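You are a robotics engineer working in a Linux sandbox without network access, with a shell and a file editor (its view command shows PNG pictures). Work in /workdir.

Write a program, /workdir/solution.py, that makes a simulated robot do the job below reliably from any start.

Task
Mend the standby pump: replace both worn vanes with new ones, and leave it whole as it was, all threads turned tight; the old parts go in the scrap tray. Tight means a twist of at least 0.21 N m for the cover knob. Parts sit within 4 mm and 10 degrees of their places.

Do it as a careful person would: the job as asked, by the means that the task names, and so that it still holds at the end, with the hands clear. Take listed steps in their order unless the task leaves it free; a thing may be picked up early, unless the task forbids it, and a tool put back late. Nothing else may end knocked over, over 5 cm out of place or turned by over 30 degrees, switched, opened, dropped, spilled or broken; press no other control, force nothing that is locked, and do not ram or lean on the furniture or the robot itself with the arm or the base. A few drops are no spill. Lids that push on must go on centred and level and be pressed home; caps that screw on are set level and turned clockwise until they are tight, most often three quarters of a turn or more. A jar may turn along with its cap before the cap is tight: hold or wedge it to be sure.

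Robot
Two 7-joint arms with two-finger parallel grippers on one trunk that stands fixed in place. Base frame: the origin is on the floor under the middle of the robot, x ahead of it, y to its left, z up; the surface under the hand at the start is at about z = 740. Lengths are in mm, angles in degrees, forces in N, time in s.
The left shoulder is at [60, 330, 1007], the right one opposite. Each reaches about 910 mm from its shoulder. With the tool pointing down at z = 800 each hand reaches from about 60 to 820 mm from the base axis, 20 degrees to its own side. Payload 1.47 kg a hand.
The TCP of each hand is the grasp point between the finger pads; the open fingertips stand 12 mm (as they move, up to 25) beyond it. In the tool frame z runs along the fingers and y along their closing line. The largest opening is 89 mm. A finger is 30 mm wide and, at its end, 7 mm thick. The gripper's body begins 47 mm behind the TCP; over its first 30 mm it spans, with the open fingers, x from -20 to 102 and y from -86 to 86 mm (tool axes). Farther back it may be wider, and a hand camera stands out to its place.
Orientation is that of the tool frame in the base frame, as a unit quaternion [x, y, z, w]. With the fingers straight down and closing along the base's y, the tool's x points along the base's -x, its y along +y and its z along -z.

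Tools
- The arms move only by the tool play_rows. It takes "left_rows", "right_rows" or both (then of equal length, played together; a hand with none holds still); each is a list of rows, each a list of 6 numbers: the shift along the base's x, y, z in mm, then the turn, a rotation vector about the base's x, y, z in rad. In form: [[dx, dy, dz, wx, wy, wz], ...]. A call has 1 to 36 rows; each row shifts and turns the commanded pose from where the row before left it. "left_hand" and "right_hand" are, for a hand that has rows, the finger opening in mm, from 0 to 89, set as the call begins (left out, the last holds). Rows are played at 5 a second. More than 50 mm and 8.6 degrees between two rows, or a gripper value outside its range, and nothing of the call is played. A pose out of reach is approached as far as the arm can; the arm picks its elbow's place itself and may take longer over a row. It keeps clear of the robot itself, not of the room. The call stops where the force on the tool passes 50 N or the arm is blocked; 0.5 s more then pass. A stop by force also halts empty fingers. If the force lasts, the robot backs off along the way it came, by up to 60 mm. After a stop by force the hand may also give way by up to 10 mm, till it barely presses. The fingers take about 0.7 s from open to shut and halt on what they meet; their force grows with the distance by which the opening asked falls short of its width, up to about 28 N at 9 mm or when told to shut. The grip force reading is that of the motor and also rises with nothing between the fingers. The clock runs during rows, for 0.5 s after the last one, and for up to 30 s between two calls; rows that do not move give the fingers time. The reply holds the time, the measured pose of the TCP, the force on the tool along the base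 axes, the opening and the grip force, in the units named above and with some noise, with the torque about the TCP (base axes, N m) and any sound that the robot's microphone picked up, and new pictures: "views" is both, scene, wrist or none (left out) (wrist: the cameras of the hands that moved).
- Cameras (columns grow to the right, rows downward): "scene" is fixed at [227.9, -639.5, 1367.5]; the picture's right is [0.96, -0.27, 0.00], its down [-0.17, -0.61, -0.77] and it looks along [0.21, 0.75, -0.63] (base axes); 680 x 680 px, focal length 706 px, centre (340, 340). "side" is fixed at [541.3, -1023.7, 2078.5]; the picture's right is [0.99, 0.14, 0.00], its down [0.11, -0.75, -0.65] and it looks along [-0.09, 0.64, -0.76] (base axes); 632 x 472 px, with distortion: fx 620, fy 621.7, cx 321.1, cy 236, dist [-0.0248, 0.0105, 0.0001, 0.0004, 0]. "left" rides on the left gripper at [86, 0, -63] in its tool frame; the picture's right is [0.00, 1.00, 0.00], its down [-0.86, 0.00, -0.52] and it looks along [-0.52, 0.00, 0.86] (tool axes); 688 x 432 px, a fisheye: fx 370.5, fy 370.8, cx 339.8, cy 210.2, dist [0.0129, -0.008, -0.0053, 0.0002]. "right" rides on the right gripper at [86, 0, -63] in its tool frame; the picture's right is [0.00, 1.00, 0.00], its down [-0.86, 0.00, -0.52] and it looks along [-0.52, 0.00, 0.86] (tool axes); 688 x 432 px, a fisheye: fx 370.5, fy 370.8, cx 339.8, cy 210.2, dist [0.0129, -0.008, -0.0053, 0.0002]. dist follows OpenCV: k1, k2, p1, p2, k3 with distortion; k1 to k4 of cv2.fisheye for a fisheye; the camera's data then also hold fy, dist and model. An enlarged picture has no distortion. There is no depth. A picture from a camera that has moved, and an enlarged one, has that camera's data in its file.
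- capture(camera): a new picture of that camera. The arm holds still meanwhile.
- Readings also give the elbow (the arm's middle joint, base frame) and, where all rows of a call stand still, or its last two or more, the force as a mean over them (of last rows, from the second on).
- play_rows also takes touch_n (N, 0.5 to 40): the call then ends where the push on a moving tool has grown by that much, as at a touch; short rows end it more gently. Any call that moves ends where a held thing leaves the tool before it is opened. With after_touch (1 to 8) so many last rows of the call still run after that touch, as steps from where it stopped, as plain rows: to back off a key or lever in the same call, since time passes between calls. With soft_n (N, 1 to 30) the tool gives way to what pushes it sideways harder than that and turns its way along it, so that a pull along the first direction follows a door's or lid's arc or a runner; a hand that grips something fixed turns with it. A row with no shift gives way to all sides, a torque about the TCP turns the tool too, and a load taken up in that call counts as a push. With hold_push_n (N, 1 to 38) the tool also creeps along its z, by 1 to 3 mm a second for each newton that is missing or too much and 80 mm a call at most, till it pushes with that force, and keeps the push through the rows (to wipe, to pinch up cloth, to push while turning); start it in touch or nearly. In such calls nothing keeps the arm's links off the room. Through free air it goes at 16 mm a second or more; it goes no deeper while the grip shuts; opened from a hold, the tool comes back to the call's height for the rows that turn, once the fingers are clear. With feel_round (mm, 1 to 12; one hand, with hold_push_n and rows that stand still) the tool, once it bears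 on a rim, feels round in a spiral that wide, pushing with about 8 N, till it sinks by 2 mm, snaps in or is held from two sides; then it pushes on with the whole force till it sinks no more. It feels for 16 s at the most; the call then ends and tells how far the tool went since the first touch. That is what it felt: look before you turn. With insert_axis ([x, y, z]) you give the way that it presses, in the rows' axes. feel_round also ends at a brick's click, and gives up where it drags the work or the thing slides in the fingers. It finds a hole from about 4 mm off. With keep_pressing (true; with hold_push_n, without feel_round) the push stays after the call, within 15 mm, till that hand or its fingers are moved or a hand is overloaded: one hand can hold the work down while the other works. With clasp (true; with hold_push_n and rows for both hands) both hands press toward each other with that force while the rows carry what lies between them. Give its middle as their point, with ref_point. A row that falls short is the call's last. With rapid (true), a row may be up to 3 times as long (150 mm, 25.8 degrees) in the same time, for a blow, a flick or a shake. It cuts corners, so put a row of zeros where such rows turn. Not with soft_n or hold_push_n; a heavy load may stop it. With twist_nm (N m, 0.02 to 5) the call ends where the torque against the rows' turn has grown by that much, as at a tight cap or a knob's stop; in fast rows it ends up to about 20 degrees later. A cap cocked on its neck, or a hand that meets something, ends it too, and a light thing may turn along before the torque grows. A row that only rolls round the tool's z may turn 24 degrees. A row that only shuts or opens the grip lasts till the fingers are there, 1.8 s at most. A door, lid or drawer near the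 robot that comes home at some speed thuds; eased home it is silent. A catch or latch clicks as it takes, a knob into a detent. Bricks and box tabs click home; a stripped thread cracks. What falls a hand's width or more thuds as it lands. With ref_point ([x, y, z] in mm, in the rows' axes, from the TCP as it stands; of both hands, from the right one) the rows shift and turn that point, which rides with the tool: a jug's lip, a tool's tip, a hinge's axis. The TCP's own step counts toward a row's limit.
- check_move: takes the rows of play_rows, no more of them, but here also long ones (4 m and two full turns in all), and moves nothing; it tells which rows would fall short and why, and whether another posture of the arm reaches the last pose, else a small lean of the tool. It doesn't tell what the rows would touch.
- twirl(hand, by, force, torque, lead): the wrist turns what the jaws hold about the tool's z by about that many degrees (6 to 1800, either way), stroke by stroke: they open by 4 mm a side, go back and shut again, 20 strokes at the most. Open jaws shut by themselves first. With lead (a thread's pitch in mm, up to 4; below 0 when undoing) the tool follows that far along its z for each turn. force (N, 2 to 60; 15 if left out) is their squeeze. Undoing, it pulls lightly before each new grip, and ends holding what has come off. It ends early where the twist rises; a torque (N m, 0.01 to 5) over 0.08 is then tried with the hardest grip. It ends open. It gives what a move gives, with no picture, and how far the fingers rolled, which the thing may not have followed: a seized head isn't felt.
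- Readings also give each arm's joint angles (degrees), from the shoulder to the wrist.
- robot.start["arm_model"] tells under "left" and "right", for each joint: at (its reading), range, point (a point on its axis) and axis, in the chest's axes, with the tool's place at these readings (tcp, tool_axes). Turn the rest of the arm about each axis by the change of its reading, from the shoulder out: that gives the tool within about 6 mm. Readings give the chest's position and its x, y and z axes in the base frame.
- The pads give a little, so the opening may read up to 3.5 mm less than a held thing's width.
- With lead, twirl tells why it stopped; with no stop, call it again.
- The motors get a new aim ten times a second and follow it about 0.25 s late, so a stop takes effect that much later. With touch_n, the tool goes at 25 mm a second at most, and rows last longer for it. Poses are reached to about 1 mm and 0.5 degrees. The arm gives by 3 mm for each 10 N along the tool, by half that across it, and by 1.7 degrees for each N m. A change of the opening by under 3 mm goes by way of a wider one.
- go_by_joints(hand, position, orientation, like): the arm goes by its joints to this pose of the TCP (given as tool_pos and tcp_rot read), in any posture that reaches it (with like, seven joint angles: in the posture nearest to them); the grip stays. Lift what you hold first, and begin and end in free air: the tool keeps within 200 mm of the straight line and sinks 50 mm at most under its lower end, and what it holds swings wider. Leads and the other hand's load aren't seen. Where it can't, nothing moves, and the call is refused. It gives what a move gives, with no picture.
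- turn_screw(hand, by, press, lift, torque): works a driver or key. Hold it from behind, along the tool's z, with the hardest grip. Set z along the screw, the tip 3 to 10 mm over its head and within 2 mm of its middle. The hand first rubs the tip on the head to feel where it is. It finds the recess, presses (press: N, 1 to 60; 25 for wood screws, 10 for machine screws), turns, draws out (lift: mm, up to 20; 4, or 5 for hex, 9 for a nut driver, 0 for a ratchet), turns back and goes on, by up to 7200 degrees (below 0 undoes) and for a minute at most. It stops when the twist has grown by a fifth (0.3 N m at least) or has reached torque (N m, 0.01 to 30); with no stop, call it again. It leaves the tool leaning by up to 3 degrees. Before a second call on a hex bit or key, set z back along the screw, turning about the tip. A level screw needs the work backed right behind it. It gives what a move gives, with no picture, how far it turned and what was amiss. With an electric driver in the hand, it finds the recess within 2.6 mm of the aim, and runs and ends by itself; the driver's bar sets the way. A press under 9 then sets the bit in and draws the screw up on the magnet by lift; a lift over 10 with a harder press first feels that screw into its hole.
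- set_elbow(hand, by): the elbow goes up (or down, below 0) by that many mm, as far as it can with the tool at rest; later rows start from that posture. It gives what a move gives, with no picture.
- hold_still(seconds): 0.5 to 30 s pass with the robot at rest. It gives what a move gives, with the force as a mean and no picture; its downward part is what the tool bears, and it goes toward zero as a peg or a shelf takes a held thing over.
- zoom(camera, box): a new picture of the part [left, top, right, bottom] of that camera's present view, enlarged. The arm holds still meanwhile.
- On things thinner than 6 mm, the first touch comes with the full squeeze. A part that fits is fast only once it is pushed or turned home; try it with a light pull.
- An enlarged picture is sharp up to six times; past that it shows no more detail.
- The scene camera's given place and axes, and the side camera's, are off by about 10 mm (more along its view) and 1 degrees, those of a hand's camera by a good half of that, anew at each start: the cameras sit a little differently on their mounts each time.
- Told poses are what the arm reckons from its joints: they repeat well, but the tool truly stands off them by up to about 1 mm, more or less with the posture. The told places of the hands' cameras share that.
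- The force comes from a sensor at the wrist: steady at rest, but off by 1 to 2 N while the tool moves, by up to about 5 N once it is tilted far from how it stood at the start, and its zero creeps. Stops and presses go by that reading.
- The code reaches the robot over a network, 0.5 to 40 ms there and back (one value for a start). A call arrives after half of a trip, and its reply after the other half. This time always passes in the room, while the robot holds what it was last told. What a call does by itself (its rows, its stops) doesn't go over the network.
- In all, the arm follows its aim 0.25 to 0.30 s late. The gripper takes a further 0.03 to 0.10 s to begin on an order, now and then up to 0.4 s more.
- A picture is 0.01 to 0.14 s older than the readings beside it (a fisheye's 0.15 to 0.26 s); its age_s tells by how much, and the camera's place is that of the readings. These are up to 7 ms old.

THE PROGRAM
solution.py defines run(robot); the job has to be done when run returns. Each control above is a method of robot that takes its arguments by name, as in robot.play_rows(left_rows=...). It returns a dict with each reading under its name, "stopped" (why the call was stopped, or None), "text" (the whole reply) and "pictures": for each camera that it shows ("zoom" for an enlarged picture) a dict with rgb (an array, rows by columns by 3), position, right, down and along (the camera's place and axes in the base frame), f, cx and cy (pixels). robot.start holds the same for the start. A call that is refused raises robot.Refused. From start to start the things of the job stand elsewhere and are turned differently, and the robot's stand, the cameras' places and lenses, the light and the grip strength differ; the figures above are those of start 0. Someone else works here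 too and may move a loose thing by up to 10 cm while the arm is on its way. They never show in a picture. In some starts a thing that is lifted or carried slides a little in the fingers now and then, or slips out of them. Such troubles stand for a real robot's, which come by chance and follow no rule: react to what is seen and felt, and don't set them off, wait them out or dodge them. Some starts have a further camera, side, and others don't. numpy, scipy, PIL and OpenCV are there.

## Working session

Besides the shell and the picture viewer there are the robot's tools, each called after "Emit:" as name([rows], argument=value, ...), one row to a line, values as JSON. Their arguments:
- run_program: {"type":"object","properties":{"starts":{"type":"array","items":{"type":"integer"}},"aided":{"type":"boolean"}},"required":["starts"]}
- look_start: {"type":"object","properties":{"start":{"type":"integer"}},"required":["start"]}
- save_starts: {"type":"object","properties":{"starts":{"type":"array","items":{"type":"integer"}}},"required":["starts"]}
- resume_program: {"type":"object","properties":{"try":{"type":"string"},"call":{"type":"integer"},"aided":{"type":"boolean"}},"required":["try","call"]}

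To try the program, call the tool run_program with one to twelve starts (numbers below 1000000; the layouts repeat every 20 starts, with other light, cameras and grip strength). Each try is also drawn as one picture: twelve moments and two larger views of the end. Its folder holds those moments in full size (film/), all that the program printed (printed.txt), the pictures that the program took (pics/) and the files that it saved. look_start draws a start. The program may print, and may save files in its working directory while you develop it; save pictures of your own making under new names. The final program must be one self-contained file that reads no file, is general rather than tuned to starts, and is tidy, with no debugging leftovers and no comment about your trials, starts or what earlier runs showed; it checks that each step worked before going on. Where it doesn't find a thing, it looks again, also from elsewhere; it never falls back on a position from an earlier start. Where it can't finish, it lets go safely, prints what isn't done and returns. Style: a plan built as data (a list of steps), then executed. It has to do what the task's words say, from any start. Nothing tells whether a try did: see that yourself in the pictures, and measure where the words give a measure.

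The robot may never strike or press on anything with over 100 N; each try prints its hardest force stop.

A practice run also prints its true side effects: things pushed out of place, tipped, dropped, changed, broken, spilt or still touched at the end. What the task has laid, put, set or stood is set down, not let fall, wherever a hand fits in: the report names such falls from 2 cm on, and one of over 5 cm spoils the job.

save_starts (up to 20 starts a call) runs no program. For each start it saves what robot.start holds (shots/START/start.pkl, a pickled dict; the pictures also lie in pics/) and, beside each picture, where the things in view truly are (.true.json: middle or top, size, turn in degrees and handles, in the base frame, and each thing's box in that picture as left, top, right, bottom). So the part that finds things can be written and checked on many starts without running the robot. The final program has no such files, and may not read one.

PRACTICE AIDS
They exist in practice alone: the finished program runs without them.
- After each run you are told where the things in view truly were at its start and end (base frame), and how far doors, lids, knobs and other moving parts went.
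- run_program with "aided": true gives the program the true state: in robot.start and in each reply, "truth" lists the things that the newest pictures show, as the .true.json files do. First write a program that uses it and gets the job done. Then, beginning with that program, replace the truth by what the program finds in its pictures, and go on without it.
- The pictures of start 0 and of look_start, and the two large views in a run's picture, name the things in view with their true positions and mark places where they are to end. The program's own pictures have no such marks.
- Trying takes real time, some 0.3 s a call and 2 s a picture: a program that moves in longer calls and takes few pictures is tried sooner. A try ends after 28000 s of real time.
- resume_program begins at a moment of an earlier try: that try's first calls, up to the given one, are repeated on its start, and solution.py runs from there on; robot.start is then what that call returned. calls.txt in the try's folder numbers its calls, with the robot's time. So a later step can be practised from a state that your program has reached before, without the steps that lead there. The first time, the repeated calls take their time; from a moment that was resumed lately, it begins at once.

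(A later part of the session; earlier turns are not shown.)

```bash
cd /workdir; cat src/00* src/10* src/20* src/25*
```

```text
import contextlib
import functools
import itertools
from collections import namedtuple

import cv2
import numpy as np
from numpy.linalg import inv, norm
from scipy import ndimage
from scipy.spatial.transform import Rotation
# ---------------------------------------------------------------- geometry (mm and degrees throughout)

UP = np.array([0.0, 0.0, 1.0])


def unit(v):
    return v / np.maximum(norm(v, axis=-1, keepdims=True), 1e-9)


def heading(degrees):
    return np.array([np.cos(np.radians(degrees)), np.sin(np.radians(degrees)), 0.0])


def bearing(v):
    return np.degrees(np.arctan2(v[1], v[0]))


def angle_between(a, b):
    return np.degrees(np.arccos(np.clip(unit(a) @ unit(b), -1, 1)))


def frame(place=(0, 0, 0), turn=(0, 0, 0)):
    """A pose as a 4 x 4 matrix, from a place and a rotation vector."""
    pose = np.eye(4)
    pose[:3, :3] = Rotation.from_rotvec(np.array(turn, float), degrees=True).as_matrix()
    pose[:3, 3] = place
    return pose


def spin(degrees):
    return frame(turn=(0, 0, degrees))


def place_of(pose):
    return pose[:3, 3].copy()


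def turn_of(pose):
    return Rotation.from_matrix(pose[:3, :3]).as_rotvec(degrees=True)


def carry(pose, points):
    return np.asarray(points, float) @ pose[:3, :3].T + pose[:3, 3]


def raised(pose, by):
    return frame(by * UP) @ pose


def swing_onto(a, b):
    """The shortest turn that takes the direction a to the direction b."""
    axis = np.cross(a, b)
    if norm(axis) < 1e-6:
        axis = np.cross(a, (0.6, 0.48, 0.64))
    return frame(turn=unit(axis) * angle_between(a, b))


class Solid:
    """A convex body between two rings of corners, with its faces and points along its edges."""

    def __init__(self, low, high):
        self.low, self.high = low, high
        self.corners = np.vstack([low, high])
        self.centre = self.corners.mean(0)
        self.radius = norm(self.corners - self.centre, axis=1).max()
        sides = unit(np.cross(np.roll(low, -1, 0) - low, high - low))
        top = unit(np.cross(low[1] - low[0], low[2] - low[1]))
        self.normals = np.vstack([sides, -top, top])
        self.offsets = np.sum(self.normals * np.vstack([low, low[0], high[0]]), 1)
        caps = np.broadcast_to(top, sides.shape)
        start, end = np.vstack([low, high, low]), np.vstack([np.roll(low, -1, 0), np.roll(high, -1, 0), high])
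        counts = np.ceil(norm(end - start, axis=1) / 2.0).astype(int)
        edge = np.repeat(np.arange(len(counts)), counts)
        along = np.concatenate([(np.arange(n) + 0.5) / n for n in counts])[:, None]
        self.points = start[edge] + along * (end - start)[edge]
        self.tangents = unit(end - start)[edge]
        self.faces = np.stack([np.vstack([sides] * 3), np.vstack([-caps, caps, np.roll(sides, 1, 0)])], 1)[edge]

    def moved(self, pose):
        return Solid(carry(pose, self.low), carry(pose, self.high))

    def span(self, origins, rays, shrink=0.0):
        """Where rays enter and leave the body, in multiples of their length."""
        room = self.offsets - shrink - origins @ self.normals.T
        rate = rays @ self.normals.T
        rate = np.where(np.abs(rate) < 1e-9, 1e-9, rate)
        steps = room / rate
        return np.where(rate < 0, steps, -np.inf).max(-1), np.where(rate > 0, steps, np.inf).min(-1)

    def depth(self, points):
        """How far inside the body points lie."""
        return (self.offsets - points @ self.normals.T).min(-1)

    def surface(self, spacing):
        """The points of a grid that lie just under the body's faces, and its corners."""
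        ticks = [np.linspace(a, b, int((b - a) / spacing) + 2) for a, b in zip(self.corners.min(0), self.corners.max(0))]
        grid = np.stack(np.meshgrid(*ticks), -1).reshape(-1, 3)
        depth = self.depth(grid)
        return np.vstack([grid[(depth > -0.01) & (depth < 0.8 * spacing)], self.corners])


def prism(ring, zs, taper=1.0):
    ring = np.array([[p[0], p[1], 0.0] for p in ring])
    return Solid(ring + zs[0] * UP, ring * taper + zs[1] * UP)


def box(xs, ys, zs):
    (x0, x1), (y0, y1) = sorted(xs), sorted(ys)
    return prism([(x0, y0), (x1, y0), (x1, y1), (x0, y1)], zs)


def arc(radius, start, end, count):
    return [radius * heading(a) for a in np.linspace(start, end, count)]


def drum(radius, zs, taper=1.0, sides=24):
    return prism(arc(radius, 0, 360, sides + 1)[:-1], zs, taper)


def rod(radius, xs, y, z, sides=12):
    return drum(radius, xs, sides=sides).moved(frame((0, y, z), (0, 90, 0)))


def skin(solids, spacing):
    return np.vstack([solid.surface(spacing) for solid in solids])


def first_hit(bodies, origins, rays):
    """How many of their lengths rays go before they meet one of the bodies, each a pair (solids, pose)."""
    shape = np.broadcast_shapes(origins.shape, rays.shape)
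    origins, rays = (np.broadcast_to(v, shape).reshape(-1, 3) for v in (origins, rays))
    ways = unit(rays)
    moments, nearest = np.cross(origins, ways), np.full(len(rays), np.inf)
    for solids, pose in bodies:
        for solid in solids:
            off = ways @ np.cross(carry(pose, solid.centre), np.eye(3)) - moments
            near = np.flatnonzero(np.einsum("ij,ij->i", off, off) < solid.radius ** 2)
            enter, leave = solid.span((origins[near] - place_of(pose)) @ pose[:3, :3], rays[near] @ pose[:3, :3], 0.2)
            nearest[near] = np.minimum(nearest[near], np.where((enter < leave) & (leave > 0), enter, np.inf))
    return nearest.reshape(shape[:-1])


class Terrain:
    """The heights of the bench and of the bodies on it, on a grid of 1 mm round a centre; extent marks the bench's cells."""

    HALF = 480

    def __init__(self, centre, bodies, extent=True):
        self.corner, self.level = np.round(centre[:2]) - self.HALF, centre[2]
        self.heights = np.full((2 * self.HALF,) * 2, centre[2] * extent, np.float32)
        self.layers = {0: self.heights}
        for solids, pose in bodies:
            for solid in solids:
                rows, columns = self.cells(carry(pose, solid.corners))
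                window = np.s_[rows.min():rows.max() + 1, columns.min():columns.max() + 1]
                feet = self.places(window, 0)
                enter, leave = solid.span((feet - place_of(pose)) @ pose[:3, :3], pose[2, :3])
                self.heights[window] = np.maximum(self.heights[window], np.where(enter < leave, leave, 0))

    def cells(self, points):
        index = np.clip(np.round(points[..., :2] - self.corner).astype(int), 0, 2 * self.HALF - 1)
        return index[..., 0], index[..., 1]

    def places(self, window, z):
        rows, columns = np.mgrid[window]
        return np.stack([rows + self.corner[0], columns + self.corner[1], np.full(rows.shape, z)], -1)

    def under(self, points, margin=0):
        """The greatest height within the margin of each point; with a margin below 0, the least."""
        if margin not in self.layers:
            square = np.ones((2 * abs(margin) + 1,) * 2, np.uint8)
            self.layers[margin] = (cv2.dilate if margin > 0 else cv2.erode)(self.heights, square)
        return self.layers[margin][self.cells(points)]

    def gap(self, points, margin=0):
        """How far a body's points could sink before they touch."""
        return np.min(points[..., 2] - self.under(points, margin), -1)
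# ---------------------------------------------------------------- shapes

BENCH_HEIGHT = 740
KNOB = [drum(12, (0, 4)), drum(8.3, (2, 33)), drum(15.8, (30.7, 42)), drum(15.8, (42, 44), 0.875)]
COVER = [drum(53, (0, 33), sides=48), drum(53, (33, 35), 0.965, 48), drum(14, (30, 62)),
         box((-13, 13), (-96, 96), (0, 12))]
VANE = [box((-14.5, 14.5), (-2.5, 2.5), (0, 44))]
ROTOR = [prism([(3.5, 3.5), *arc(26, 7.7, 82.3, 7)], (0, 44)).moved(spin(a)) for a in range(0, 360, 90)]
SLOT_END = [box((-27.5, -15.5), (-3.5, 3.5), (0, 44))]
HOLDER = [box((-25, 25), (-60, 60), (0, 14))]
HOLDER_SHELL = [*(box((-25, 25), ys, (0, 14)) for ys in ((-60, -33.5), (-26.5, 26.5), (33.5, 60))),
                *(box((16 * s, 25 * s), (-60, 60), (0, 14)) for s in (1, -1))]
TRAY = [prism([p + (58 * x, 48 * y, 0) for k, (x, y) in enumerate([(1, 1), (-1, 1), (-1, -1), (1, -1)])
               for p in arc(6.5, 90 * k, 90 * k + 90, 3)], (0, 25))]
TRAY_ROOM, TRAY_FLOOR = box((-63, 63), (-53, 53), (-2, 24)), 4
TRAY_SHELL = [box((-65, 65), (-55, 55), (0, TRAY_FLOOR)),
              *(box((60 * s, 65 * s), (-55, 55), (0, 25)) for s in (1, -1)),
              *(box((-65, 65), (50 * s, 55 * s), (0, 25)) for s in (1, -1))]

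# The pump's frame lies on the bench under the middle of its bore, with x toward the motor.
STUD_SPAN, STUD_TOP, RIM, EAR_TOP, BORE_FLOOR, BORE_RADIUS = 164, 89, 50, 62, 33, 44
STUD_PLACES = [(0, STUD_SPAN / 2, 0), (0, -STUD_SPAN / 2, 0)]
ROTOR_PLACE = np.array([0, -5, BORE_FLOOR])
PLATE = [box((-72, 202), (-107, 107), (0, 10))]
STUDS = [drum(4, (RIM, STUD_TOP), sides=12).moved(frame(place)) for place in STUD_PLACES]
PUMP = [*PLATE, *STUDS, drum(53, (8, BORE_FLOOR)),
        *(prism([*arc(53, a, a + 30, 4), *arc(BORE_RADIUS + 1, a + 30, a, 2)], (BORE_FLOOR, RIM)) for a in range(0, 360, 30)),
        *(box((-13, 13), (48 * s, 96 * s), (8, RIM)) for s in (1, -1)),
        box((48, 90), (-30, 30), (8, 38)), rod(40, (90, 190), 0, 50, 16), *(rod(7, (-68, -45), y, 26) for y in (24, -24))]
KEEP_OUT = [box((225, 470), (-470, 470), (0, 260))]

HOLDER_SLOTS = [(0, -30, 0), (0, 30, 0)]
THREAD_PITCH, THREAD_LENGTH = 1.25, 7.5


def fingertip(opening):
    """How far the fingertips stand beyond the TCP."""
    return np.interp(opening, (0, 15, 30, 40, 60, 89), (24.4, 25.1, 24.9, 24.0, 21.1, 12.1))


@functools.lru_cache(None)
def fingers(opening):
    half, tip = opening / 2, fingertip(opening)
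    pieces = [(15, 0, 7, -42, 0), (9, 0, 14, -50, -9), (12, -3, 22, -62, -42), (9, -half, min(54, 92 - half), -100, -58)]
    return [box((-x, x), (s * (half + inner), s * (half + outer)), (tip + back, tip + front))
            for s in (1, -1) for x, inner, outer, back, front in pieces]


@functools.lru_cache(None)
def skin_of_fingers(opening):
    return skin(fingers(opening), 4)


@functools.lru_cache(None)
def hand_points(opening):
    body = [box((-28, 28), (-56, 56), (-85, -48)), box((-60, 42), (-56, 56), (-200, -85)),
            box((60, 115), (-20, 20), (-110, -58)), box((-70, 70), (-70, 70), (-290, -200))]
    return np.vstack([skin_of_fingers(opening), skin(body[:3], 8), skin(body[3:], 20)])
# ---------------------------------------------------------------- kinds of things

# Ranges of log(red / green), log(blue / green) and log(green), each less that of the bench top.
Colour = namedtuple("Colour", "low high fade")
BENCH = Colour((-0.05, -0.07, -0.8), (0.05, 0.07, 0.7), (0.04, 0.05, 0.2))
RED = Colour((0.9, -0.35, -3), (3, 0.2, 1), (0.45, 0.12, 1))
VIOLET = Colour((0.13, -0.06, -0.7), (0.2, 0.03, 0.8), (0.05, 0.04, 0.3))
BLACK = Colour((0.1, -0.3, -4), (0.33, -0.06, -0.9), (0.1, 0.1, 0.5))
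BROWN = Colour((0.46, -0.7, -1.4), (0.72, -0.36, 0.4), (0.1, 0.15, 0.4))
WOOD = Colour((0.34, -0.6, -0.9), (0.46, -0.44, 0.5), (0.1, 0.15, 0.4))
YELLOW = Colour((0.2, -4, -0.9), (0.5, -0.8, 1.2), (0.15, 0.22, 0.4))

DOWN = frame(turn=(0, 180, 0))
Grip = namedtuple("Grip", "pose width cost")


class Kind:
    """A shape and its colour.

    twins are the turns that leave its look unchanged. stances are the directions that point up when
    it rests, each with the cost of leaving it so. grips are the tool's poses in its frame for working
    with it; failing those, its handle may be pinched along one of the closings."""

    def __init__(self, solids, colour, twins=(spin(0), spin(180)), stances=((UP, 0),), grips=(), handle=None,
                 closings=(), shell=None):
        self.solids, self.shell, self.colour, self.twins = solids, shell or solids, colour, twins
        self.stances, self.grips, self.handle, self.closings = stances, grips, handle, closings
        self.tumbles = bool(grips)
        self.skin = skin(solids, 4)
        self.middle = (self.skin.min(0) + self.skin.max(0)) / 2
        self.size = 2 * norm(self.skin - self.middle, axis=1).max()

    def resting(self, up, place, yaw):
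        """Its pose with the given direction up, its middle over the place and its lowest point level with it."""
        pose = spin(yaw) @ swing_onto(up, UP) @ frame(-self.middle)
        return frame(place - carry(pose, self.skin)[:, 2].min() * UP) @ pose


def vane_kind(colour):
    twins = [flip @ spin(a) for flip in (frame(), frame((0, 0, 44), (180, 0, 0))) for a in (0, 180)]
    grips = [Grip(twin @ frame((offset, 0, 49), (0, 0, yaw)) @ DOWN, 5, 2 * yaw + 30 * (offset - 12))
             for twin in twins for offset in (12, 19) for yaw in (0, 180)]
    stances = [(s * np.eye(3)[axis], cost) for axis, cost in ((2, 0), (1, 900), (0, 1200)) for s in (1, -1)]
    return Kind(VANE, colour, twins, stances, grips, VANE[0], list(np.eye(3)))


ROUND = [heading(a) for a in range(0, 360, 15)]
KNOB_GRIP = 52
KNOB_KIND = Kind(KNOB, RED, [spin(a) for a in range(0, 360, 15)],
                 [(UP, 0), *((unit(d - 0.125 * UP), 900) for d in ROUND), (-UP, 3000)],
                 [Grip(frame(KNOB_GRIP * UP, a * UP) @ DOWN, 31.6, 0) for a in range(0, 360, 15)], KNOB[2], ROUND[:12])
COVER_KIND = Kind(COVER, VIOLET, grips=[Grip(frame(66 * UP, a * UP) @ DOWN, 28, 0) for a in (0, 180)],
                  handle=drum(14, (38, 62)), closings=ROUND[:12])
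NEW_VANE, WORN_VANE = vane_kind(BLACK), vane_kind(BROWN)
HOLDER_KIND, TRAY_KIND = Kind(HOLDER, WOOD, shell=HOLDER_SHELL), Kind(TRAY, YELLOW, shell=TRAY_SHELL)
ROTOR_KIND, FULL_ROTOR, SLOT_END_KIND = (Kind(solids, None) for solids in (ROTOR, [drum(BORE_RADIUS, (0, 44))], SLOT_END))
```

```bash
cd /workdir; cat src/30*
```

```text
# ---------------------------------------------------------------- pictures

SURE, LIKELY, FAINT = 0.68, 0.42, 0.25


class View:
    """A picture with its camera.

    mount corrects the camera's told pose, bench is the bench top's colour in this camera,
    and own lists the bodies that cover part of the picture, such as the fingers."""

    def __init__(self, picture, mount=np.eye(4), bench=None, own=()):
        self.picture, self.mount, self.bench, self.own = picture, mount, bench, list(own)
        self.maps, self.interest = {}, 1.0
        self.rgb = cv2.GaussianBlur(picture["rgb"].astype(np.float32), (0, 0), 0.8)
        self.told = frame(picture["position"])
        axes = np.array([picture["right"], picture["down"], picture["along"]]).T
        self.told[:3, :3] = Rotation.from_matrix(axes).as_matrix()
        self.focal = np.array([picture["f"], picture.get("fy", picture["f"])])
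        self.centre = np.array([picture["cx"], picture["cy"]]) - 0.5
        self.size = np.array(self.rgb.shape[1::-1])

    @property
    def pose(self):
        return self.told @ self.mount

    @property
    def eye(self):
        return place_of(self.pose)

    def spread(self, angle):
        """The distance from the picture's centre, in focal lengths, of rays at this angle to the axis."""
        k = self.picture.get("dist", [0.0] * 4)
        if self.picture.get("model") == "fisheye":
            angle = np.minimum(angle, 1.5)
            return angle * np.polyval([*k[3::-1], 1], angle ** 2)
        slope = np.tan(np.minimum(angle, 1.3))
        return slope * np.polyval([k[1], k[0], 1], np.minimum(slope ** 2, 1))

    def project(self, points):
        local = carry(inv(self.pose), points)
        off = np.hypot(local[..., 0], local[..., 1]) + 1e-9
        scale = self.spread(np.arctan2(off, local[..., 2])) / off
        return local[..., :2] * scale[..., None] * self.focal + self.centre

    def rays(self, pixels):
        flat = (np.asarray(pixels, float) - self.centre) / self.focal
        angles = np.linspace(0, 1.3, 600)
        angle = np.interp(norm(flat, axis=-1, keepdims=True), self.spread(angles), angles)
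        return np.concatenate([unit(flat) * np.sin(angle), np.cos(angle)], -1) @ self.pose[:3, :3].T

    def on_level(self, pixels, z):
        rays = self.rays(pixels)
        return self.eye + rays * (z - self.eye[2]) / np.minimum(rays[..., 2:], -1e-3)

    def pixels_per_mm(self, point):
        return self.focal[0] / norm(point - self.eye)

    def shows(self, pixels, margin=3):
        return np.all((pixels >= margin) & (pixels < self.size - 1 - margin), -1)

    def sees(self, points, bodies=()):
        """Which points lie in the picture and are covered neither by the bodies nor by the hand."""
        return self.shows(self.project(points)) & (first_hit([*bodies, *self.own], points, self.eye - points) > 1)

    def tones(self, rgb):
        red, green, blue = np.moveaxis(np.log((rgb + 2) / (self.bench + 2)), -1, 0)
        return np.stack([red - green, blue - green, green], -1)

    def likeness(self, colour):
        """How like the colour each pixel of interest is, from 0 to 1."""
        if colour not in self.maps:
            tones = self.tones(self.rgb)
            beyond = np.maximum(np.maximum(colour.low - tones, tones - colour.high), 0) / colour.fade
            self.maps[colour] = (self.interest * np.exp(-np.sum(beyond ** 2, -1))).astype(np.float32)
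        return self.maps[colour]

    def heed_changes(self, memories, bodies, ignored, terrain, size):
        """Limits the interest to what has changed on the bench since the earlier views, bar the ignored bodies.

        The light differs between views, so only changes up to about the given size count."""
        coarse = self.size // 5
        pixels = (np.stack(np.meshgrid(*map(np.arange, coarse)), -1) + 0.5) * self.size / coarse - 0.5
        rays = self.rays(pixels)
        depth = np.minimum(first_hit(bodies, self.eye, rays), (terrain.level - self.eye[2]) / np.minimum(rays[..., 2], -0.05))
        spots = self.eye + rays * (depth[..., None] - 1)
        now = self.tones(sample(self.rgb, pixels))
        before = np.ma.median(np.ma.array([old.tones(sample(old.rgb, old.project(spots))) for old in memories],
                                          mask=[~old.sees(spots)[..., None].repeat(3, -1) for old in memories]), 0)
        width = int(min(size * self.focal[0] / np.median(depth) / 4, 75)) * 2 + 1
        light = cv2.medianBlur(np.clip(128 + 100 * (now - before).filled(0), 0, 255).astype(np.uint8), width) / 100 - 1.28
        expected = cv2.resize(before.filled(9) + light, self.size)
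        change = cv2.GaussianBlur(self.tones(self.rgb) - expected, (0, 0), 1.2) / (0.1, 0.1, 0.35)
        covered = ndimage.binary_dilation(first_hit(ignored, self.eye, rays) < depth + 1)
        wanted = ~covered & (terrain.under(spots, 12) >= terrain.level)
        self.interest = (1 - np.exp(-np.sum(change ** 2, -1) ** 2)) * cv2.resize(1.0 * wanted, self.size)
        self.maps.clear()


def sample(image, pixels):
    """The image's values at pixels given in an array of any shape."""
    flat = pixels.astype(np.float32).reshape(-1, 2)
    grid = np.resize(flat, (len(flat) // 512 + 1, 512, 2))
    values = cv2.remap(image, grid, None, cv2.INTER_LINEAR, borderMode=cv2.BORDER_REPLICATE)
    return values.reshape(-1, *image.shape[2:])[:len(flat)].reshape(pixels.shape[:-1] + image.shape[2:])


def outline(view, solids, pose, blockers=(), creases=False):
    """The visible points on a body's edges, in its own frame, with their pixels and outward normals."""
    points, tangents, faces = (np.vstack([getattr(s, k) for s in solids]) for k in ("points", "tangents", "faces"))
    facing = np.einsum("nij,nj->ni", faces, carry(inv(pose), view.eye) - points) > 0
    keep = facing[:, 0] != facing[:, 1]
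    if creases:
        keep |= facing.all(1) & (np.sum(faces[:, 0] * faces[:, 1], 1) < 0.5)
    keep[keep] = view.sees(carry(pose, points[keep]), [(solids, pose), *blockers])
    points, tangents, faces = points[keep], tangents[keep], faces[keep]
    pixels = view.project(carry(pose, points))
    along = unit(view.project(carry(pose, points + 0.1 * tangents)) - pixels)
    normals = np.stack([along[:, 1], -along[:, 0]], 1)
    outward = view.project(carry(pose, points + 0.1 * faces.sum(1))) - pixels
    return points, pixels, normals * np.where(np.sum(normals * outward, 1, keepdims=True) < 0, -1, 1)


def find_edges(view, pixels, normals, reach, colour=None):
    """How far along each normal the picture's edge lies, in pixels, and how much each finding counts.

    With a colour, edges count fully only where that colour ends."""
    steps = np.arange(-np.ceil(reach) - 3, np.ceil(reach) + 3.01, 0.5)
    side = np.stack([-normals[:, 1], normals[:, 0]], 1)
    lines = [pixels[:, None] + steps[:, None] * normals[:, None] + k * side[:, None] for k in (-1.5, 0, 1.5)]
    rgb = sample(view.rgb, np.array(lines)).mean(0)
    slope = norm(rgb[:, 2:] - rgb[:, :-2], axis=-1) / (rgb[:, 1:-1].mean(2) + rgb.mean((1, 2))[:, None] + 30) * 2
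    before, slope, after, steps = slope[:, 4:-6], slope[:, 5:-5], slope[:, 6:-4], steps[6:-6]
    belief = 1.0 * ((slope >= before) & (slope > after))
    if colour:
        like = sample(view.likeness(colour), np.array(lines)).mean(0)
        belief *= np.clip(0.15 + 3 * (like[:, :-12] - like[:, 12:]), 0.05, 1)
    best = np.arange(len(pixels)), np.argmax(belief * np.sqrt(slope) * np.exp(-0.7 * (steps / reach) ** 2), 1)
    bend = np.maximum(2 * slope[best] - before[best] - after[best], 1e-6)
    offsets = steps[best[1]] + np.clip(0.25 * (after[best] - before[best]) / bend, -0.25, 0.25)
    return offsets, belief[best] * np.clip((slope[best] - 0.015) / 0.05, 0, 1)


Piece = namedtuple("Piece", "solids pose colour creases", defaults=(None, False))
Fit = namedtuple("Fit", "pose support")


def fit_edges(views, pieces, pose, spreads, reaches, blockers=(), mount_spreads=()):
    """Moves a body, and with mount_spreads the views' mount too, till its edges lie on the pictures'.

    The spreads tell how far the given pose may be off along and about its own axes. Edges are sought
    within each of the reaches in turn. The support is the share of the edge that the pictures bear out."""
    start_mount = views[0].mount
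    scales = np.array([*spreads, *mount_spreads], float)
    change = np.zeros(len(scales))

    def posed(x):
        x = x * scales
        if mount_spreads:
            for view in views:
                view.mount = start_mount @ frame(x[6:9], x[9:])
        return pose @ frame(x[:3], x[3:6])

    def misses(x):
        body = posed(x)
        return np.concatenate([np.sum((view.project(carry(body, points)) - targets) * normals, 1)
                               for view, points, targets, normals, _ in found])

    support = 0.0
    for reach in reaches:
        body, found = posed(change), []
        for view, piece in itertools.product(views, pieces):
            others = [(p.solids, body @ p.pose) for p in pieces if p is not piece]
            points, pixels, normals = outline(view, piece.solids, body @ piece.pose, [*others, *blockers], piece.creases)
            if len(points):
                scale = view.pixels_per_mm(place_of(body @ piece.pose))
                offsets, weights = find_edges(view, pixels, normals, max(reach * scale, 2), piece.colour)
                targets = pixels + offsets[:, None] * normals
                found.append((view, carry(piece.pose, points), targets, normals / scale, weights))
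        if not found:
            return Fit(body, 0.0)
        trust = np.concatenate([f[-1] for f in found])
        miss = misses(change)
        slopes = np.array([misses(change + 1e-3 * e) - miss for e in np.eye(len(change))]).T / 1e-3
        step = np.zeros(len(change))
        for width in (0.6, 0.4, 0.3, 0.3, 0.3):
            weights = trust / (1 + ((miss + slopes @ step) / (width * reach)) ** 2) ** 2
            normal = slopes.T @ (slopes * weights[:, None]) + np.eye(len(change))
            step = -np.linalg.solve(normal, slopes.T @ (weights * miss) + change)
        change = change + step
        support = float(np.sum(trust * (np.abs(misses(change)) < 0.9))) / max(len(trust), 25)
    return Fit(posed(change), support)


def knob_pairs(view, height):
    """Rough poses of the pump, from pairs of red patches that stand as far apart as its studs."""
    red = view.rgb[..., 1:].max(-1) < 0.7 * view.rgb[..., 0] - 4
    count, _, stats, centres = cv2.connectedComponentsWithStats(red.astype(np.uint8))
    places = view.on_level(centres, height + STUD_TOP)
    areas = stats[:, cv2.CC_STAT_AREA] / np.array([view.pixels_per_mm(place) for place in places]) ** 2
    for a, b in itertools.combinations([places[i] for i in range(1, count) if 400 < areas[i] < 2000], 2):
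        if abs(norm(a - b) - STUD_SPAN) < 20:
            yield frame((a + b) / 2 - STUD_TOP * UP, (0, 0, bearing(a - b) % 180 - 90))


class Window:
    """A coarse square of a view round a place: how like a colour each cell is, and how far off the known things are."""

    CELLS = 48

    def __init__(self, view, place, width, colour, bodies, level):
        self.eye, self.axes = view.eye, swing_onto(UP, unit(place - view.eye))[:3, :3]
        self.step = width / self.CELLS / norm(place - view.eye)
        ticks = (np.arange(self.CELLS) + 0.5 - self.CELLS / 2) * self.step
        rays = np.array([(a, b, 1) for a in ticks for b in ticks]) @ self.axes.T
        pixels = view.project(self.eye + rays)
        in_sight = view.shows(pixels) & np.isinf(first_hit(view.own, self.eye, rays))
        bench = (level - self.eye[2]) / np.minimum(rays[:, 2], -1e-3)
        self.depth = in_sight * np.minimum(first_hit(bodies, self.eye, rays), bench)
        self.likeness = in_sight * sample(view.likeness(colour), pixels)

    def gain(self, points):
        """For each set of points, by how many cells of the colour it covers more than of other colours."""
        local = (points - self.eye) @ self.axes
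        index = np.clip(local[..., :2] / local[..., 2:] / self.step + self.CELLS / 2, 0, self.CELLS - 1).astype(int)
        cells = index[..., 0] * self.CELLS + index[..., 1]
        covered = np.zeros((len(points), self.CELLS ** 2 + 1), np.float32)
        covered[np.arange(len(points))[:, None], np.where(local[..., 2] < self.depth[cells] + 1, cells, -1)] = 1
        return covered[:, :-1] @ (self.likeness - 0.4)


def patches(kind, views, bodies, terrain, centre, radius, count=5):
    """Places within the radius where the views show a patch of a kind's colour and of about its size."""
    ticks = np.arange(-radius, radius, 5.0)
    grid = np.stack(np.meshgrid(centre[0] + ticks, centre[1] + ticks, 0), -1)[:, :, 0]
    grid[..., 2] = terrain.under(grid, 2)
    points = np.stack([grid + rise * kind.middle[2] * UP for rise in (0.2, 0.8, 1.5)])
    total, seen = 0, 0
    for view in views:
        scale = kind.size * view.pixels_per_mm(centre)
        like = cv2.resize(view.likeness(kind.colour), None, fx=0.25, fy=0.25, interpolation=cv2.INTER_AREA)
        patchy = cv2.GaussianBlur(like, (0, 0), 0.025 * scale) - cv2.GaussianBlur(like, (0, 0), 0.12 * scale)
        sight = view.sees(points[1] + 8 * UP, bodies) & view.shows(view.project(points))
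        total, seen = total + sight * sample(patchy, view.project(points) / 4 - 0.4), seen + sight
    merit = total / (seen + 0.7) * (abs(grid[..., 2] - terrain.level) < 150)
    peaks = (merit == ndimage.maximum_filter(merit, (5, *[int(kind.size / 7)] * 2))) & (merit > 0.05)
    return points[peaks][np.argsort(-merit[peaks])][:count]


def bare_bench(views, terrain):
    """Which cells of a terrain the views show to be bare bench top."""
    ground = terrain.places(np.s_[0:2 * terrain.HALF:4, 0:2 * terrain.HALF:4], terrain.level)
    votes, seen = 0, 1
    for view in views:
        pixels = view.project(ground)
        shown = view.shows(pixels)
        votes, seen = votes + shown * (sample(view.likeness(BENCH), pixels) > 0.3), seen + shown
    labels, _ = ndimage.label(ndimage.binary_opening(ndimage.median_filter(votes > 0.3 * seen, 3), iterations=2))
    return np.kron(labels == np.bincount(labels[labels > 0]).argmax(), np.ones((4, 4), bool))


def hull(cells):
    corners = cv2.convexHull(cv2.findNonZero(cells.astype(np.uint8)))
    return cv2.fillConvexPoly(np.zeros(cells.shape, np.uint8), corners, 1) > 0


def best_cover(kind, views, bodies, terrain, place, random):
    """The pose near a place in which a kind's outline best covers its colour in the views."""
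    windows = [Window(view, place, 2 * kind.size, kind.colour, bodies, terrain.level) for view in views]
    body = (skin(kind.solids, kind.size / 27) - kind.middle) * 0.95
    rests = Rotation.from_matrix([swing_onto(up, UP)[:3, :3] for up, _ in kind.stances])
    turns = Rotation.from_rotvec(random.uniform(0, 360, (700, 1)) * UP, degrees=True) * rests[random.integers(len(rests), size=700)]
    places = np.tile(place, (700, 1))
    for step in range(11):
        noise = 0.74 ** step
        lean = kind.tumbles * (random.random((len(places), 1)) < 0.5) * (1 - UP)
        turns = Rotation.from_rotvec(random.normal(0, 35 * noise, places.shape) * (lean + UP), degrees=True) * turns
        places = places + random.normal(0, kind.size / 7 * noise, places.shape)
        points = places[:, None] + body @ turns.as_matrix().transpose(0, 2, 1)
        sink = terrain.gap(points, -1) - 0.5
        sink = np.where(random.random(len(sink)) < 0.5 * kind.tumbles, np.maximum(sink, 0), sink)
        places, points = places - sink[:, None] * UP, points - sink[:, None, None] * UP
        order = np.argsort(-sum(window.gain(points) for window in windows))
        best = frame(places[order[0]], turns[order[0]].as_rotvec(degrees=True))
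        chosen = np.repeat(order[:30], 8)
        places, turns = places[chosen], turns[chosen]
    return best @ frame(-kind.middle)


def refit(kind, pose, views, bodies, spreads, reaches=(5, 3, 1.5, 1), axes=None):
    """Fits a part's edges; the spreads are along and about the given axes, else level ones through its middle."""
    axes = frame(carry(pose, kind.middle)) if axes is None else axes
    piece = Piece(kind.solids, inv(axes) @ pose, kind.colour)
    fit = fit_edges(views, [piece], axes, spreads, reaches, bodies)
    return Fit(fit.pose @ piece.pose, fit.support)


def polish(kind, pose, views, bodies, terrain):
    """Fits a part's edges freely, and then as lying flat on what is under it if the pictures allow that."""
    reaches = (0.05 * kind.size + 3, 4, 2.5, 1.5, 1)
    if not kind.tumbles:
        return refit(kind, raised(pose, terrain.level - pose[2, 3]), views, bodies, (6, 6, 0.1, 0.01, 0.01, 10), reaches)
    fit = refit(kind, pose, views, bodies, (6, 6, 5, 10, 10, 10), reaches)
    up = fit.pose[2, :3]
    nearest = min((stance for stance, _ in kind.stances), key=lambda stance: angle_between(stance, up))
    if angle_between(nearest, up) < 12:
        middle = frame(carry(fit.pose, kind.middle))
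        level = middle @ swing_onto(fit.pose[:3, :3] @ nearest, UP) @ inv(middle) @ fit.pose
        gap = terrain.gap(carry(level, kind.skin), -2)
        level = refit(kind, raised(level, -gap * (abs(gap) < 4)), views, bodies, (3, 3, 0.3, 0.01, 0.01, 5), (3, 1.5, 1))
        if level.support > fit.support - 0.05:
            return level
    return fit


def buried(kind, pose, bodies, level):
    """Whether a part in this pose would be sunk in the bench, or have its handle inside one of the bodies."""
    points = carry(pose, kind.handle.surface(4))
    depths = [solid.depth(carry(inv(at), points)).max() for solids, at in bodies for solid in solids]
    return max(*depths, level - carry(pose, kind.skin)[:, 2].min()) > 3.5


def weighed(kind, fit, views, bodies):
    """A fit, with less support if little of the part would be in sight or if that lacks its colour."""
    inner = carry(fit.pose, kind.middle + 0.85 * (kind.skin - kind.middle))
    seen = np.array([view.sees(carry(fit.pose, kind.skin), bodies) for view in views])
    likeness = np.array([sample(view.likeness(kind.colour), view.project(inner)) for view in views])
    sight, fill = np.sort(seen.mean(1))[-2:].mean(), np.sum(likeness * seen) / (seen.sum() + 1)
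    return Fit(fit.pose, fit.support * min(sight / 0.55, 1) * min(fill / 0.55, 1))


def search(kind, views, bodies, terrain, centre, radius):
    """Fits of a kind of part within the radius of a centre, the likeliest places first."""
    random = np.random.default_rng(0)
    for place in patches(kind, views, bodies, terrain, centre, radius):
        near = [view for view in views if view.shows(view.project(place))]
        for _ in range(2):
            fit = polish(kind, best_cover(kind, near, bodies, terrain, place, random), near, bodies, terrain)
            if not (kind.tumbles and buried(kind, fit.pose, bodies, terrain.level)):
                yield fit


def best_of(fits):
    """The first sure one of the fits, or else the best; a later one has to be clearly better."""
    best = Fit(None, -1.0)
    for fit in fits:
        if fit.support > best.support + 0.04:
            best = fit
        if best.support > SURE:
            break
    return best
```

```bash
cd /workdir; cat src/40* src/50*
```

```text
# ---------------------------------------------------------------- arms

class Trouble(Exception):
    """A step has not worked; it may be tried again, and has used up so many of its tries."""

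    def __init__(self, text, tries=1):
        super().__init__(text)
        self.tries = tries


CARRY_GAP = 11


def tool(place, yaw, swing=(0, 0)):
    """The pose of a tool that points down, is swung about x and y and then turned by the yaw."""
    return frame(place, (0, 0, yaw)) @ frame(turn=(*swing, 0)) @ DOWN


def coordinates(pose, near):
    """A tool's place, yaw and swing as six numbers, with the yaw within half a turn of the given one."""
    _, _, z, w = Rotation.from_matrix((pose @ DOWN)[:3, :3]).as_quat()
    yaw = near + (np.degrees(2 * np.arctan2(z, w)) - near + 180) % 360 - 180
    return np.array([*place_of(pose), yaw, *turn_of(spin(-yaw) @ pose @ DOWN)[:2]])


def pose_at(state):
    return tool(state[:3], state[3], state[4:])


def paced(states, shift, turn):
    """States along a polyline, none further from the one before than the shift and the turn."""
    steps = np.diff(states, axis=0)
    costs = np.maximum(norm(steps[:, :3], axis=1) / shift, (abs(steps[:, 3]) + norm(steps[:, 4:], axis=1)) / turn)
    clock = np.r_[0, np.cumsum(costs)]
    ticks = np.linspace(0, clock[-1], int(clock[-1]) + 2)
    return np.stack([np.interp(ticks, clock, column) for column in np.transpose(states)], 1)


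def rows_through(states):
    poses = [pose_at(state) for state in states]
    return [np.r_[place_of(b) - place_of(a), np.radians(turn_of(b @ inv(a)))].tolist() for a, b in zip(poses, poses[1:])]


class Arm:
    """One arm with its hand and camera. While it holds a part, that part's pose rides with the tool."""

    def __init__(self, robot, side):
        self.robot, self.side, self.readings = robot, side, dict(robot.start)
        self.sign = 1 if side == "left" else -1
        self.mid_yaw, self.shoulder = 150 * self.sign, np.array([60, 330 * self.sign])
        self.mount, self.bench = np.eye(4), None
        self.load, self.hold, self.width, self.aimed = None, None, 0.0, self.state
        self.first_pose, self.first_view, self.first_views = self.pose, View(robot.start["pictures"][side]), []
        self.home = np.array([280, 470 * self.sign, self.place[2]])

    def read(self, name):
        return np.array(self.readings[f"{self.side}_{name}"], float)

    @property
    def place(self):
        return self.read("tool_pos")

    @property
    def pose(self):
        return frame(self.place, Rotation.from_quat(self.read("tcp_rot")).as_rotvec(degrees=True))

    @property
    def opening(self):
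        return int(round(float(self.read("opening"))))

    @property
    def state(self):
        return coordinates(self.pose, self.mid_yaw + self.sign * self.read("joint angles")[6])

    def aim(self, pose):
        """The state to aim for to get to a pose: by a small turn if one will do, else within the wrist's range."""
        near = coordinates(pose, self.aimed[3])
        return near if abs(near[3] - self.aimed[3]) < 10 else coordinates(pose, self.mid_yaw)

    def distance_to(self, places):
        return norm(places[..., :2] - self.shoulder, axis=-1)

    def strain(self, poses):
        """How awkward tool poses are; infinite where the wrist cannot take them or the tool leans too far."""
        turn = poses @ DOWN
        yaw = np.degrees(np.arctan2(turn[..., 1, 0] - turn[..., 0, 1], turn[..., 0, 0] + turn[..., 1, 1]))
        twist = abs((yaw - self.mid_yaw + 180) % 360 - 180)
        lean = np.degrees(np.arccos(np.clip(turn[..., 2, 2], -1, 1)))
        able = (twist < 162) & (lean < 62) & (self.distance_to(poses[..., :3, 3]) < 790)
        return np.where(able, 0.3 * twist + 0.06 * lean ** 2, np.inf)

    def take(self, part, width):
        """Notes that the fingers have closed on a part of this width."""
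        self.load, self.hold, self.width = part, inv(self.pose) @ part.pose, width
        part.fallen, part.misses = False, 0

    def call(self, control, **arguments):
        """Runs a control and returns why it stopped, if it did.

        The arm follows its aim in small jumps, so a small miss corrects the reckoned aim only in part."""
        reply = getattr(self.robot, control)(**arguments)
        self.readings.update(reply)
        miss = self.state - self.aimed
        self.aimed = self.aimed + miss * np.clip(abs(miss) / np.repeat((1.2, 0.9), 3), 0.2, 1)
        stopped = reply["stopped"] or ""
        if self.load:
            part = self.load
            part.pose = self.pose @ self.hold
            if self.opening < 0.6 * self.width or "left the tool" in stopped:
                self.load, part.known, part.fallen = None, False, True
                raise Trouble(f"the {part.name} slipped out of the {self.side} hand")
        return stopped

    def play(self, states, opening=None, **options):
        if opening is not None:
            options[f"{self.side}_hand"] = opening
        for first in range(0, len(states) - 1, 36):
            stretch = states[first:first + 37]
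            self.aimed = stretch[-1]
            stopped = self.call("play_rows", **{f"{self.side}_rows": rows_through(stretch)}, **options)
            if stopped:
                return stopped
        return ""

    def set_opening(self, opening):
        self.play([self.aimed] * 5, opening)

    def follow(self, states, speed, **options):
        states = paced(states, speed / 5, 8)
        return self.play([*states, states[-1], states[-1]], **options)

    def move(self, pose, speed=60, **options):
        return self.follow([self.aimed, self.aim(pose)], speed, **options)

    def shift(self, by, speed=30):
        return self.move(frame(by) @ pose_at(self.aimed), speed)

    def feel(self, pose, force, speed=15):
        """Moves toward a pose till the tool meets something; tells whether it did."""
        return bool(self.move(pose, speed, touch_n=force))

    def points(self, opening=None):
        """Points on the hand and its load, in the tool's frame."""
        points = [hand_points(self.opening)] + [hand_points(opening or self.opening)] * bool(opening)
        return np.vstack(points + ([carry(self.hold, self.load.kind.skin)] if self.load else []))

    def reaches(self, *poses):
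        states = paced([self.state, *map(self.aim, poses)], 300, 60)
        try:
            return "short" not in self.robot.check_move(**{f"{self.side}_rows": rows_through(states)})["text"]
        except self.robot.Refused:
            return False

    def travel(self, goal, terrain, opening=None):
        """Goes to a pose over whatever stands between; a load is carried low and slowly."""
        points = self.points(opening)
        margin, speed = (CARRY_GAP, 80) if self.load else (30, 170)
        start, end = self.aimed, self.aim(goal)
        path = paced([start, np.r_[end[:2], start[2], end[3:]]], 5, 3)
        needed = np.array([s[2] + margin - terrain.gap(carry(pose_at(s), points), margin) for s in path])
        if not self.load:
            needed = np.maximum(needed, np.linspace(start[2], end[2], len(path)))
        needed = np.r_[start[2], np.maximum(needed[:-1], needed[1:]), end[2]]
        levels = np.minimum(np.maximum.accumulate(needed), np.maximum.accumulate(needed[::-1])[::-1])
        states = np.repeat(path, 2, 0)
        states[:, 2] = np.repeat(levels, 2)[1:-1]
        stopped = self.follow(states, speed, opening=opening)
        if stopped:
            raise Trouble(f"the {self.side} arm was stopped on its way: {stopped}")

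    @property
    def parked(self):
        return norm(self.place - self.home) < 20

    def unwind(self, terrain):
        """Brings the elbow back over the arm if it has wandered to the side, which costs reach."""
        joints = self.read("joint angles").tolist()
        if abs(joints[2]) > 40 and not (self.load or self.parked):
            self.shift(max(70 - terrain.gap(carry(self.pose, self.points()), 50), 0) * UP, 100)
            like = [-self.sign * float(bearing(self.place[:2] - self.shoulder)), 0, 0, joints[3], 0, *joints[5:]]
            with contextlib.suppress(self.robot.Refused):
                self.call("go_by_joints", hand=self.side, position=self.place.tolist(),
                          orientation=self.read("tcp_rot").tolist(), like=like)

    def viewpoint(self, target, yaw, pitch, distance):
        """The tool's pose from which the camera sees the target a little above the picture's middle."""
        camera = tool((0, 0, 0), yaw, (0, pitch)) @ inv(self.first_pose) @ self.first_view.told
        return tool(target - carry(camera, distance * unit(np.array([0, -0.1, 1]))), yaw, (0, pitch))

    def look(self, points=None):
        """A picture from the hand's camera; given points, an enlarged one that shows them."""
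        box_ = None if points is None else self.framing(points)
        if box_:
            reply = self.robot.zoom(camera=self.side, box=box_)
        else:
            reply = self.robot.capture(camera=self.side)
        return View(next(iter(reply["pictures"].values())), self.mount, self.bench, [(fingers(self.opening), self.pose)])

    def framing(self, points):
        """The square of the camera's picture that holds the points, or None if they need all of it."""
        lens = self.first_view
        lens.mount = self.mount
        pixels = np.clip(lens.project(carry(self.first_pose @ inv(self.pose), points)), 0, lens.size)
        side = max(np.ptp(pixels, axis=0).max() + 70, 200)
        if side > lens.size.min():
            return None
        corner = np.clip((pixels.min(0) + pixels.max(0) - side) / 2, 0, lens.size - side)
        return [int(v) for v in (*corner, *(corner + side))]
# ---------------------------------------------------------------- what is on the bench

# Places in the pump's frame from over which the whole bench is seen.
TOUR = [(0, 0, 0), (-110, 170, 0), (-110, -170, 0), (90, 220, 0), (70, -230, 0), (-40, 300, 0), (-30, -360, 0)]


class Part:
    """A thing on the bench. Its seats are poses in which it is sunk into, or over, another thing.

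    fallen tells that it was not set down where it is, and misses counts the failed tries to pick it up."""

    def __init__(self, name, kind, seats=()):
        self.name, self.kind, self.seats = name, kind, list(seats)
        self.pose, self.known = (self.seats[0], True) if self.seats else (None, False)
        self.fallen, self.misses = False, 0

    @property
    def middle(self):
        return carry(self.pose, self.kind.middle)

    @property
    def points(self):
        return carry(self.pose, self.kind.skin)

    def found(self, pose):
        """Notes where it is; of the poses that look alike, the one nearest to the last is kept."""
        if self.pose is not None:
            pose = min((pose @ twin for twin in self.kind.twins), key=lambda p: norm(turn_of(inv(self.pose) @ p)))
        self.pose, self.known = pose, True

    def astray(self, pose):
        """How far it stands out of the room that it would fill in the pose."""
        points = carry(inv(pose), self.points)
        return -np.max([solid.depth(points) for solid in self.kind.solids], 0).min()

    def note_seat(self):
        """If it sits in its first seat, moves its seats to where it has just been seen."""
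        if self.seats and self.astray(self.seats[0]) < 3:
            seat = self.seats[0]
            seen = frame((*self.pose[:2, 3], seat[2, 3]), turn_of(self.pose @ inv(seat)) * UP)
            self.seats = [seen @ frame(-place_of(seat)) @ other for other in self.seats]


class Bench:
    """The pump, the parts round it, and the two arms that look at them."""

    def __init__(self, robot):
        self.robot = robot
        self.left, self.right = self.arms = [Arm(robot, side) for side in ("left", "right")]
        self.pump, self.parts = frame((450, 0, BENCH_HEIGHT)), {}
        self.bare, self.extent, self.memories = None, True, []
        self.random = np.random.default_rng(0)

    def add(self, name, kind, seats=()):
        self.parts[name] = Part(name, kind, seats)
        return self.parts[name]

    def other(self, arm):
        return self.right if arm is self.left else self.left

    def holder_of(self, part):
        return next((arm for arm in self.arms if arm.load is part), None)

    def bodies(self, *without):
        return [(PUMP, self.pump), *((part.kind.shell, part.pose) for part in self.parts.values()
                                     if part.known and part not in without and not self.holder_of(part))]

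    def terrain(self, *without):
        return Terrain(place_of(self.pump), [(KEEP_OUT, self.pump), *self.bodies(*without)], self.extent)

    def remember(self, views):
        """Keeps views of the bench as it now is, against which a fallen part will stand out."""
        for view in views:
            view.own += self.bodies()
        self.memories += views

    def unwind(self):
        terrain = self.terrain()
        for arm in self.arms:
            arm.unwind(terrain)

    def park(self, *arms):
        for arm in arms:
            if not arm.parked:
                arm.travel(tool(arm.home, arm.state[3]), self.terrain())

    def use(self, arm):
        """Gets the other arm out of this one's way."""
        self.unwind()
        self.park(self.other(arm))
        return arm

    def views_of(self, place, distance, points=None):
        """Pictures of a place from up to three sides, enlarged to the points if these are given."""
        terrain, views = self.terrain(), []
        nearest = sorted(self.arms, key=lambda arm: arm.distance_to(place) - 250 * (not arm.parked))
        for arm in [arm for arm in self.arms if arm.load] or sorted(nearest, key=lambda arm: arm.distance_to(place) > 620):
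            self.use(arm)
            sweep = 1 if arm.state[3] < arm.mid_yaw else -1
            for twist in (-115, 0, 115, 58, -58):
                poses = (arm.viewpoint(place, arm.mid_yaw + sweep * twist, -8, distance + more) for more in range(0, 200, 25))
                pose = next((p for p in poses if terrain.gap(carry(p, arm.points()), 20) > 25), None)
                if len(views) < 3 and pose is not None and arm.reaches(pose):
                    arm.travel(pose, terrain)
                    views.append(arm.look(points))
            if views:
                break
        return views

    def side_views(self, arm, points):
        """A picture of an arm's load from the other hand, as nearly along the closing line as that hand gets; or none."""
        other, terrain = self.other(arm), self.terrain()
        for way in sorted(-arm.sign * np.arange(60, 121, 15), key=lambda a: -abs(heading(a) @ arm.pose[:3, 1])):
            pose = other.viewpoint(arm.load.middle, way + 180, -25, 370)
            if terrain.gap(carry(pose, other.points()), 20) > 25 and other.reaches(pose):
                other.travel(pose, terrain)
                view = other.look(points)
                view.own.append((fingers(arm.opening), arm.pose))
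                self.park(other)
                return [view]
        return []

    def best_fit(self, part, views, guesses, centre, radius):
        """Where the views show a part: at one of the guesses or within the radius, but not in the place of its like."""
        if not views:
            return best_of([])
        bodies, terrain = self.bodies(part), self.terrain(part)
        others = [other for other in self.parts.values() if other.known and other.kind is part.kind and other is not part]
        for view in views if self.memories else []:
            view.heed_changes(self.memories, bodies, [(other.kind.solids, other.pose) for other in others], terrain, part.kind.size)
        fits = itertools.chain((polish(part.kind, pose, views, bodies, terrain) for pose in guesses),
                               search(part.kind, views, bodies, terrain, centre, radius))
        return best_of(weighed(part.kind, fit, views, bodies) for fit in fits if all(other.astray(fit.pose) > 4 for other in others))

    def examine(self, part, pose):
        """Looks closely at where a part seems to be, and notes its pose if it is there."""
        middle = carry(pose, part.kind.middle)
        views = self.views_of(middle, 130 + 0.7 * part.kind.size, carry(pose, part.kind.skin))
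        fit = self.best_fit(part, views, [pose], middle, 20)
        if fit.support > LIKELY:
            part.found(fit.pose)
        return fit.support > LIKELY

    def seek(self, part, views, centre, radius):
        """Looks for a part in the views, first where it is likely to be; tells whether it was found."""
        guesses = [pose for pose in (part.pose, *part.seats) if pose is not None and norm(place_of(pose) - centre) < radius]
        fit = self.best_fit(part, views, guesses, centre, radius)
        return fit.support > FAINT and self.examine(part, fit.pose)

    def locate(self, part):
        """Finds a part: near where it was last, or else anywhere on the bench."""
        part.known = False
        last = place_of(self.pump) if part.pose is None else part.middle
        tour = sorted(carry(self.pump, TOUR), key=lambda place: norm(place - last))
        for centre, distance, radius in [(last, 210, 140), *((place, 300, 200) for place in tour)]:
            centre = np.array([*centre[:2], min(centre[2], max(self.terrain().under(centre, 10), self.pump[2, 3]) + 15)])
            if self.seek(part, self.views_of(centre, distance), centre, radius):
                return
        raise Trouble(f"the {part.name} was not found", 4)

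    def confirm(self, part, view, spreads=(3, 3, 0.4, 0.7, 0.7, 4)):
        """Checks in one picture that a part is where it should be, and corrects its pose."""
        fit = refit(part.kind, part.pose, [view], self.bodies(part), spreads, (3.5, 2, 1))
        part.known = fit.support > LIKELY
        if part.known:
            part.pose = fit.pose
        return part.known

    def free_ground(self, part):
        """The terrain, with a wall on all that is not bare bench."""
        terrain = self.terrain(part)
        terrain.heights += 100 * ~self.bare
        return terrain

    def rule_out(self, points):
        """Notes that the bench is not bare under the points."""
        self.bare[self.terrain().cells(points)] = False
```

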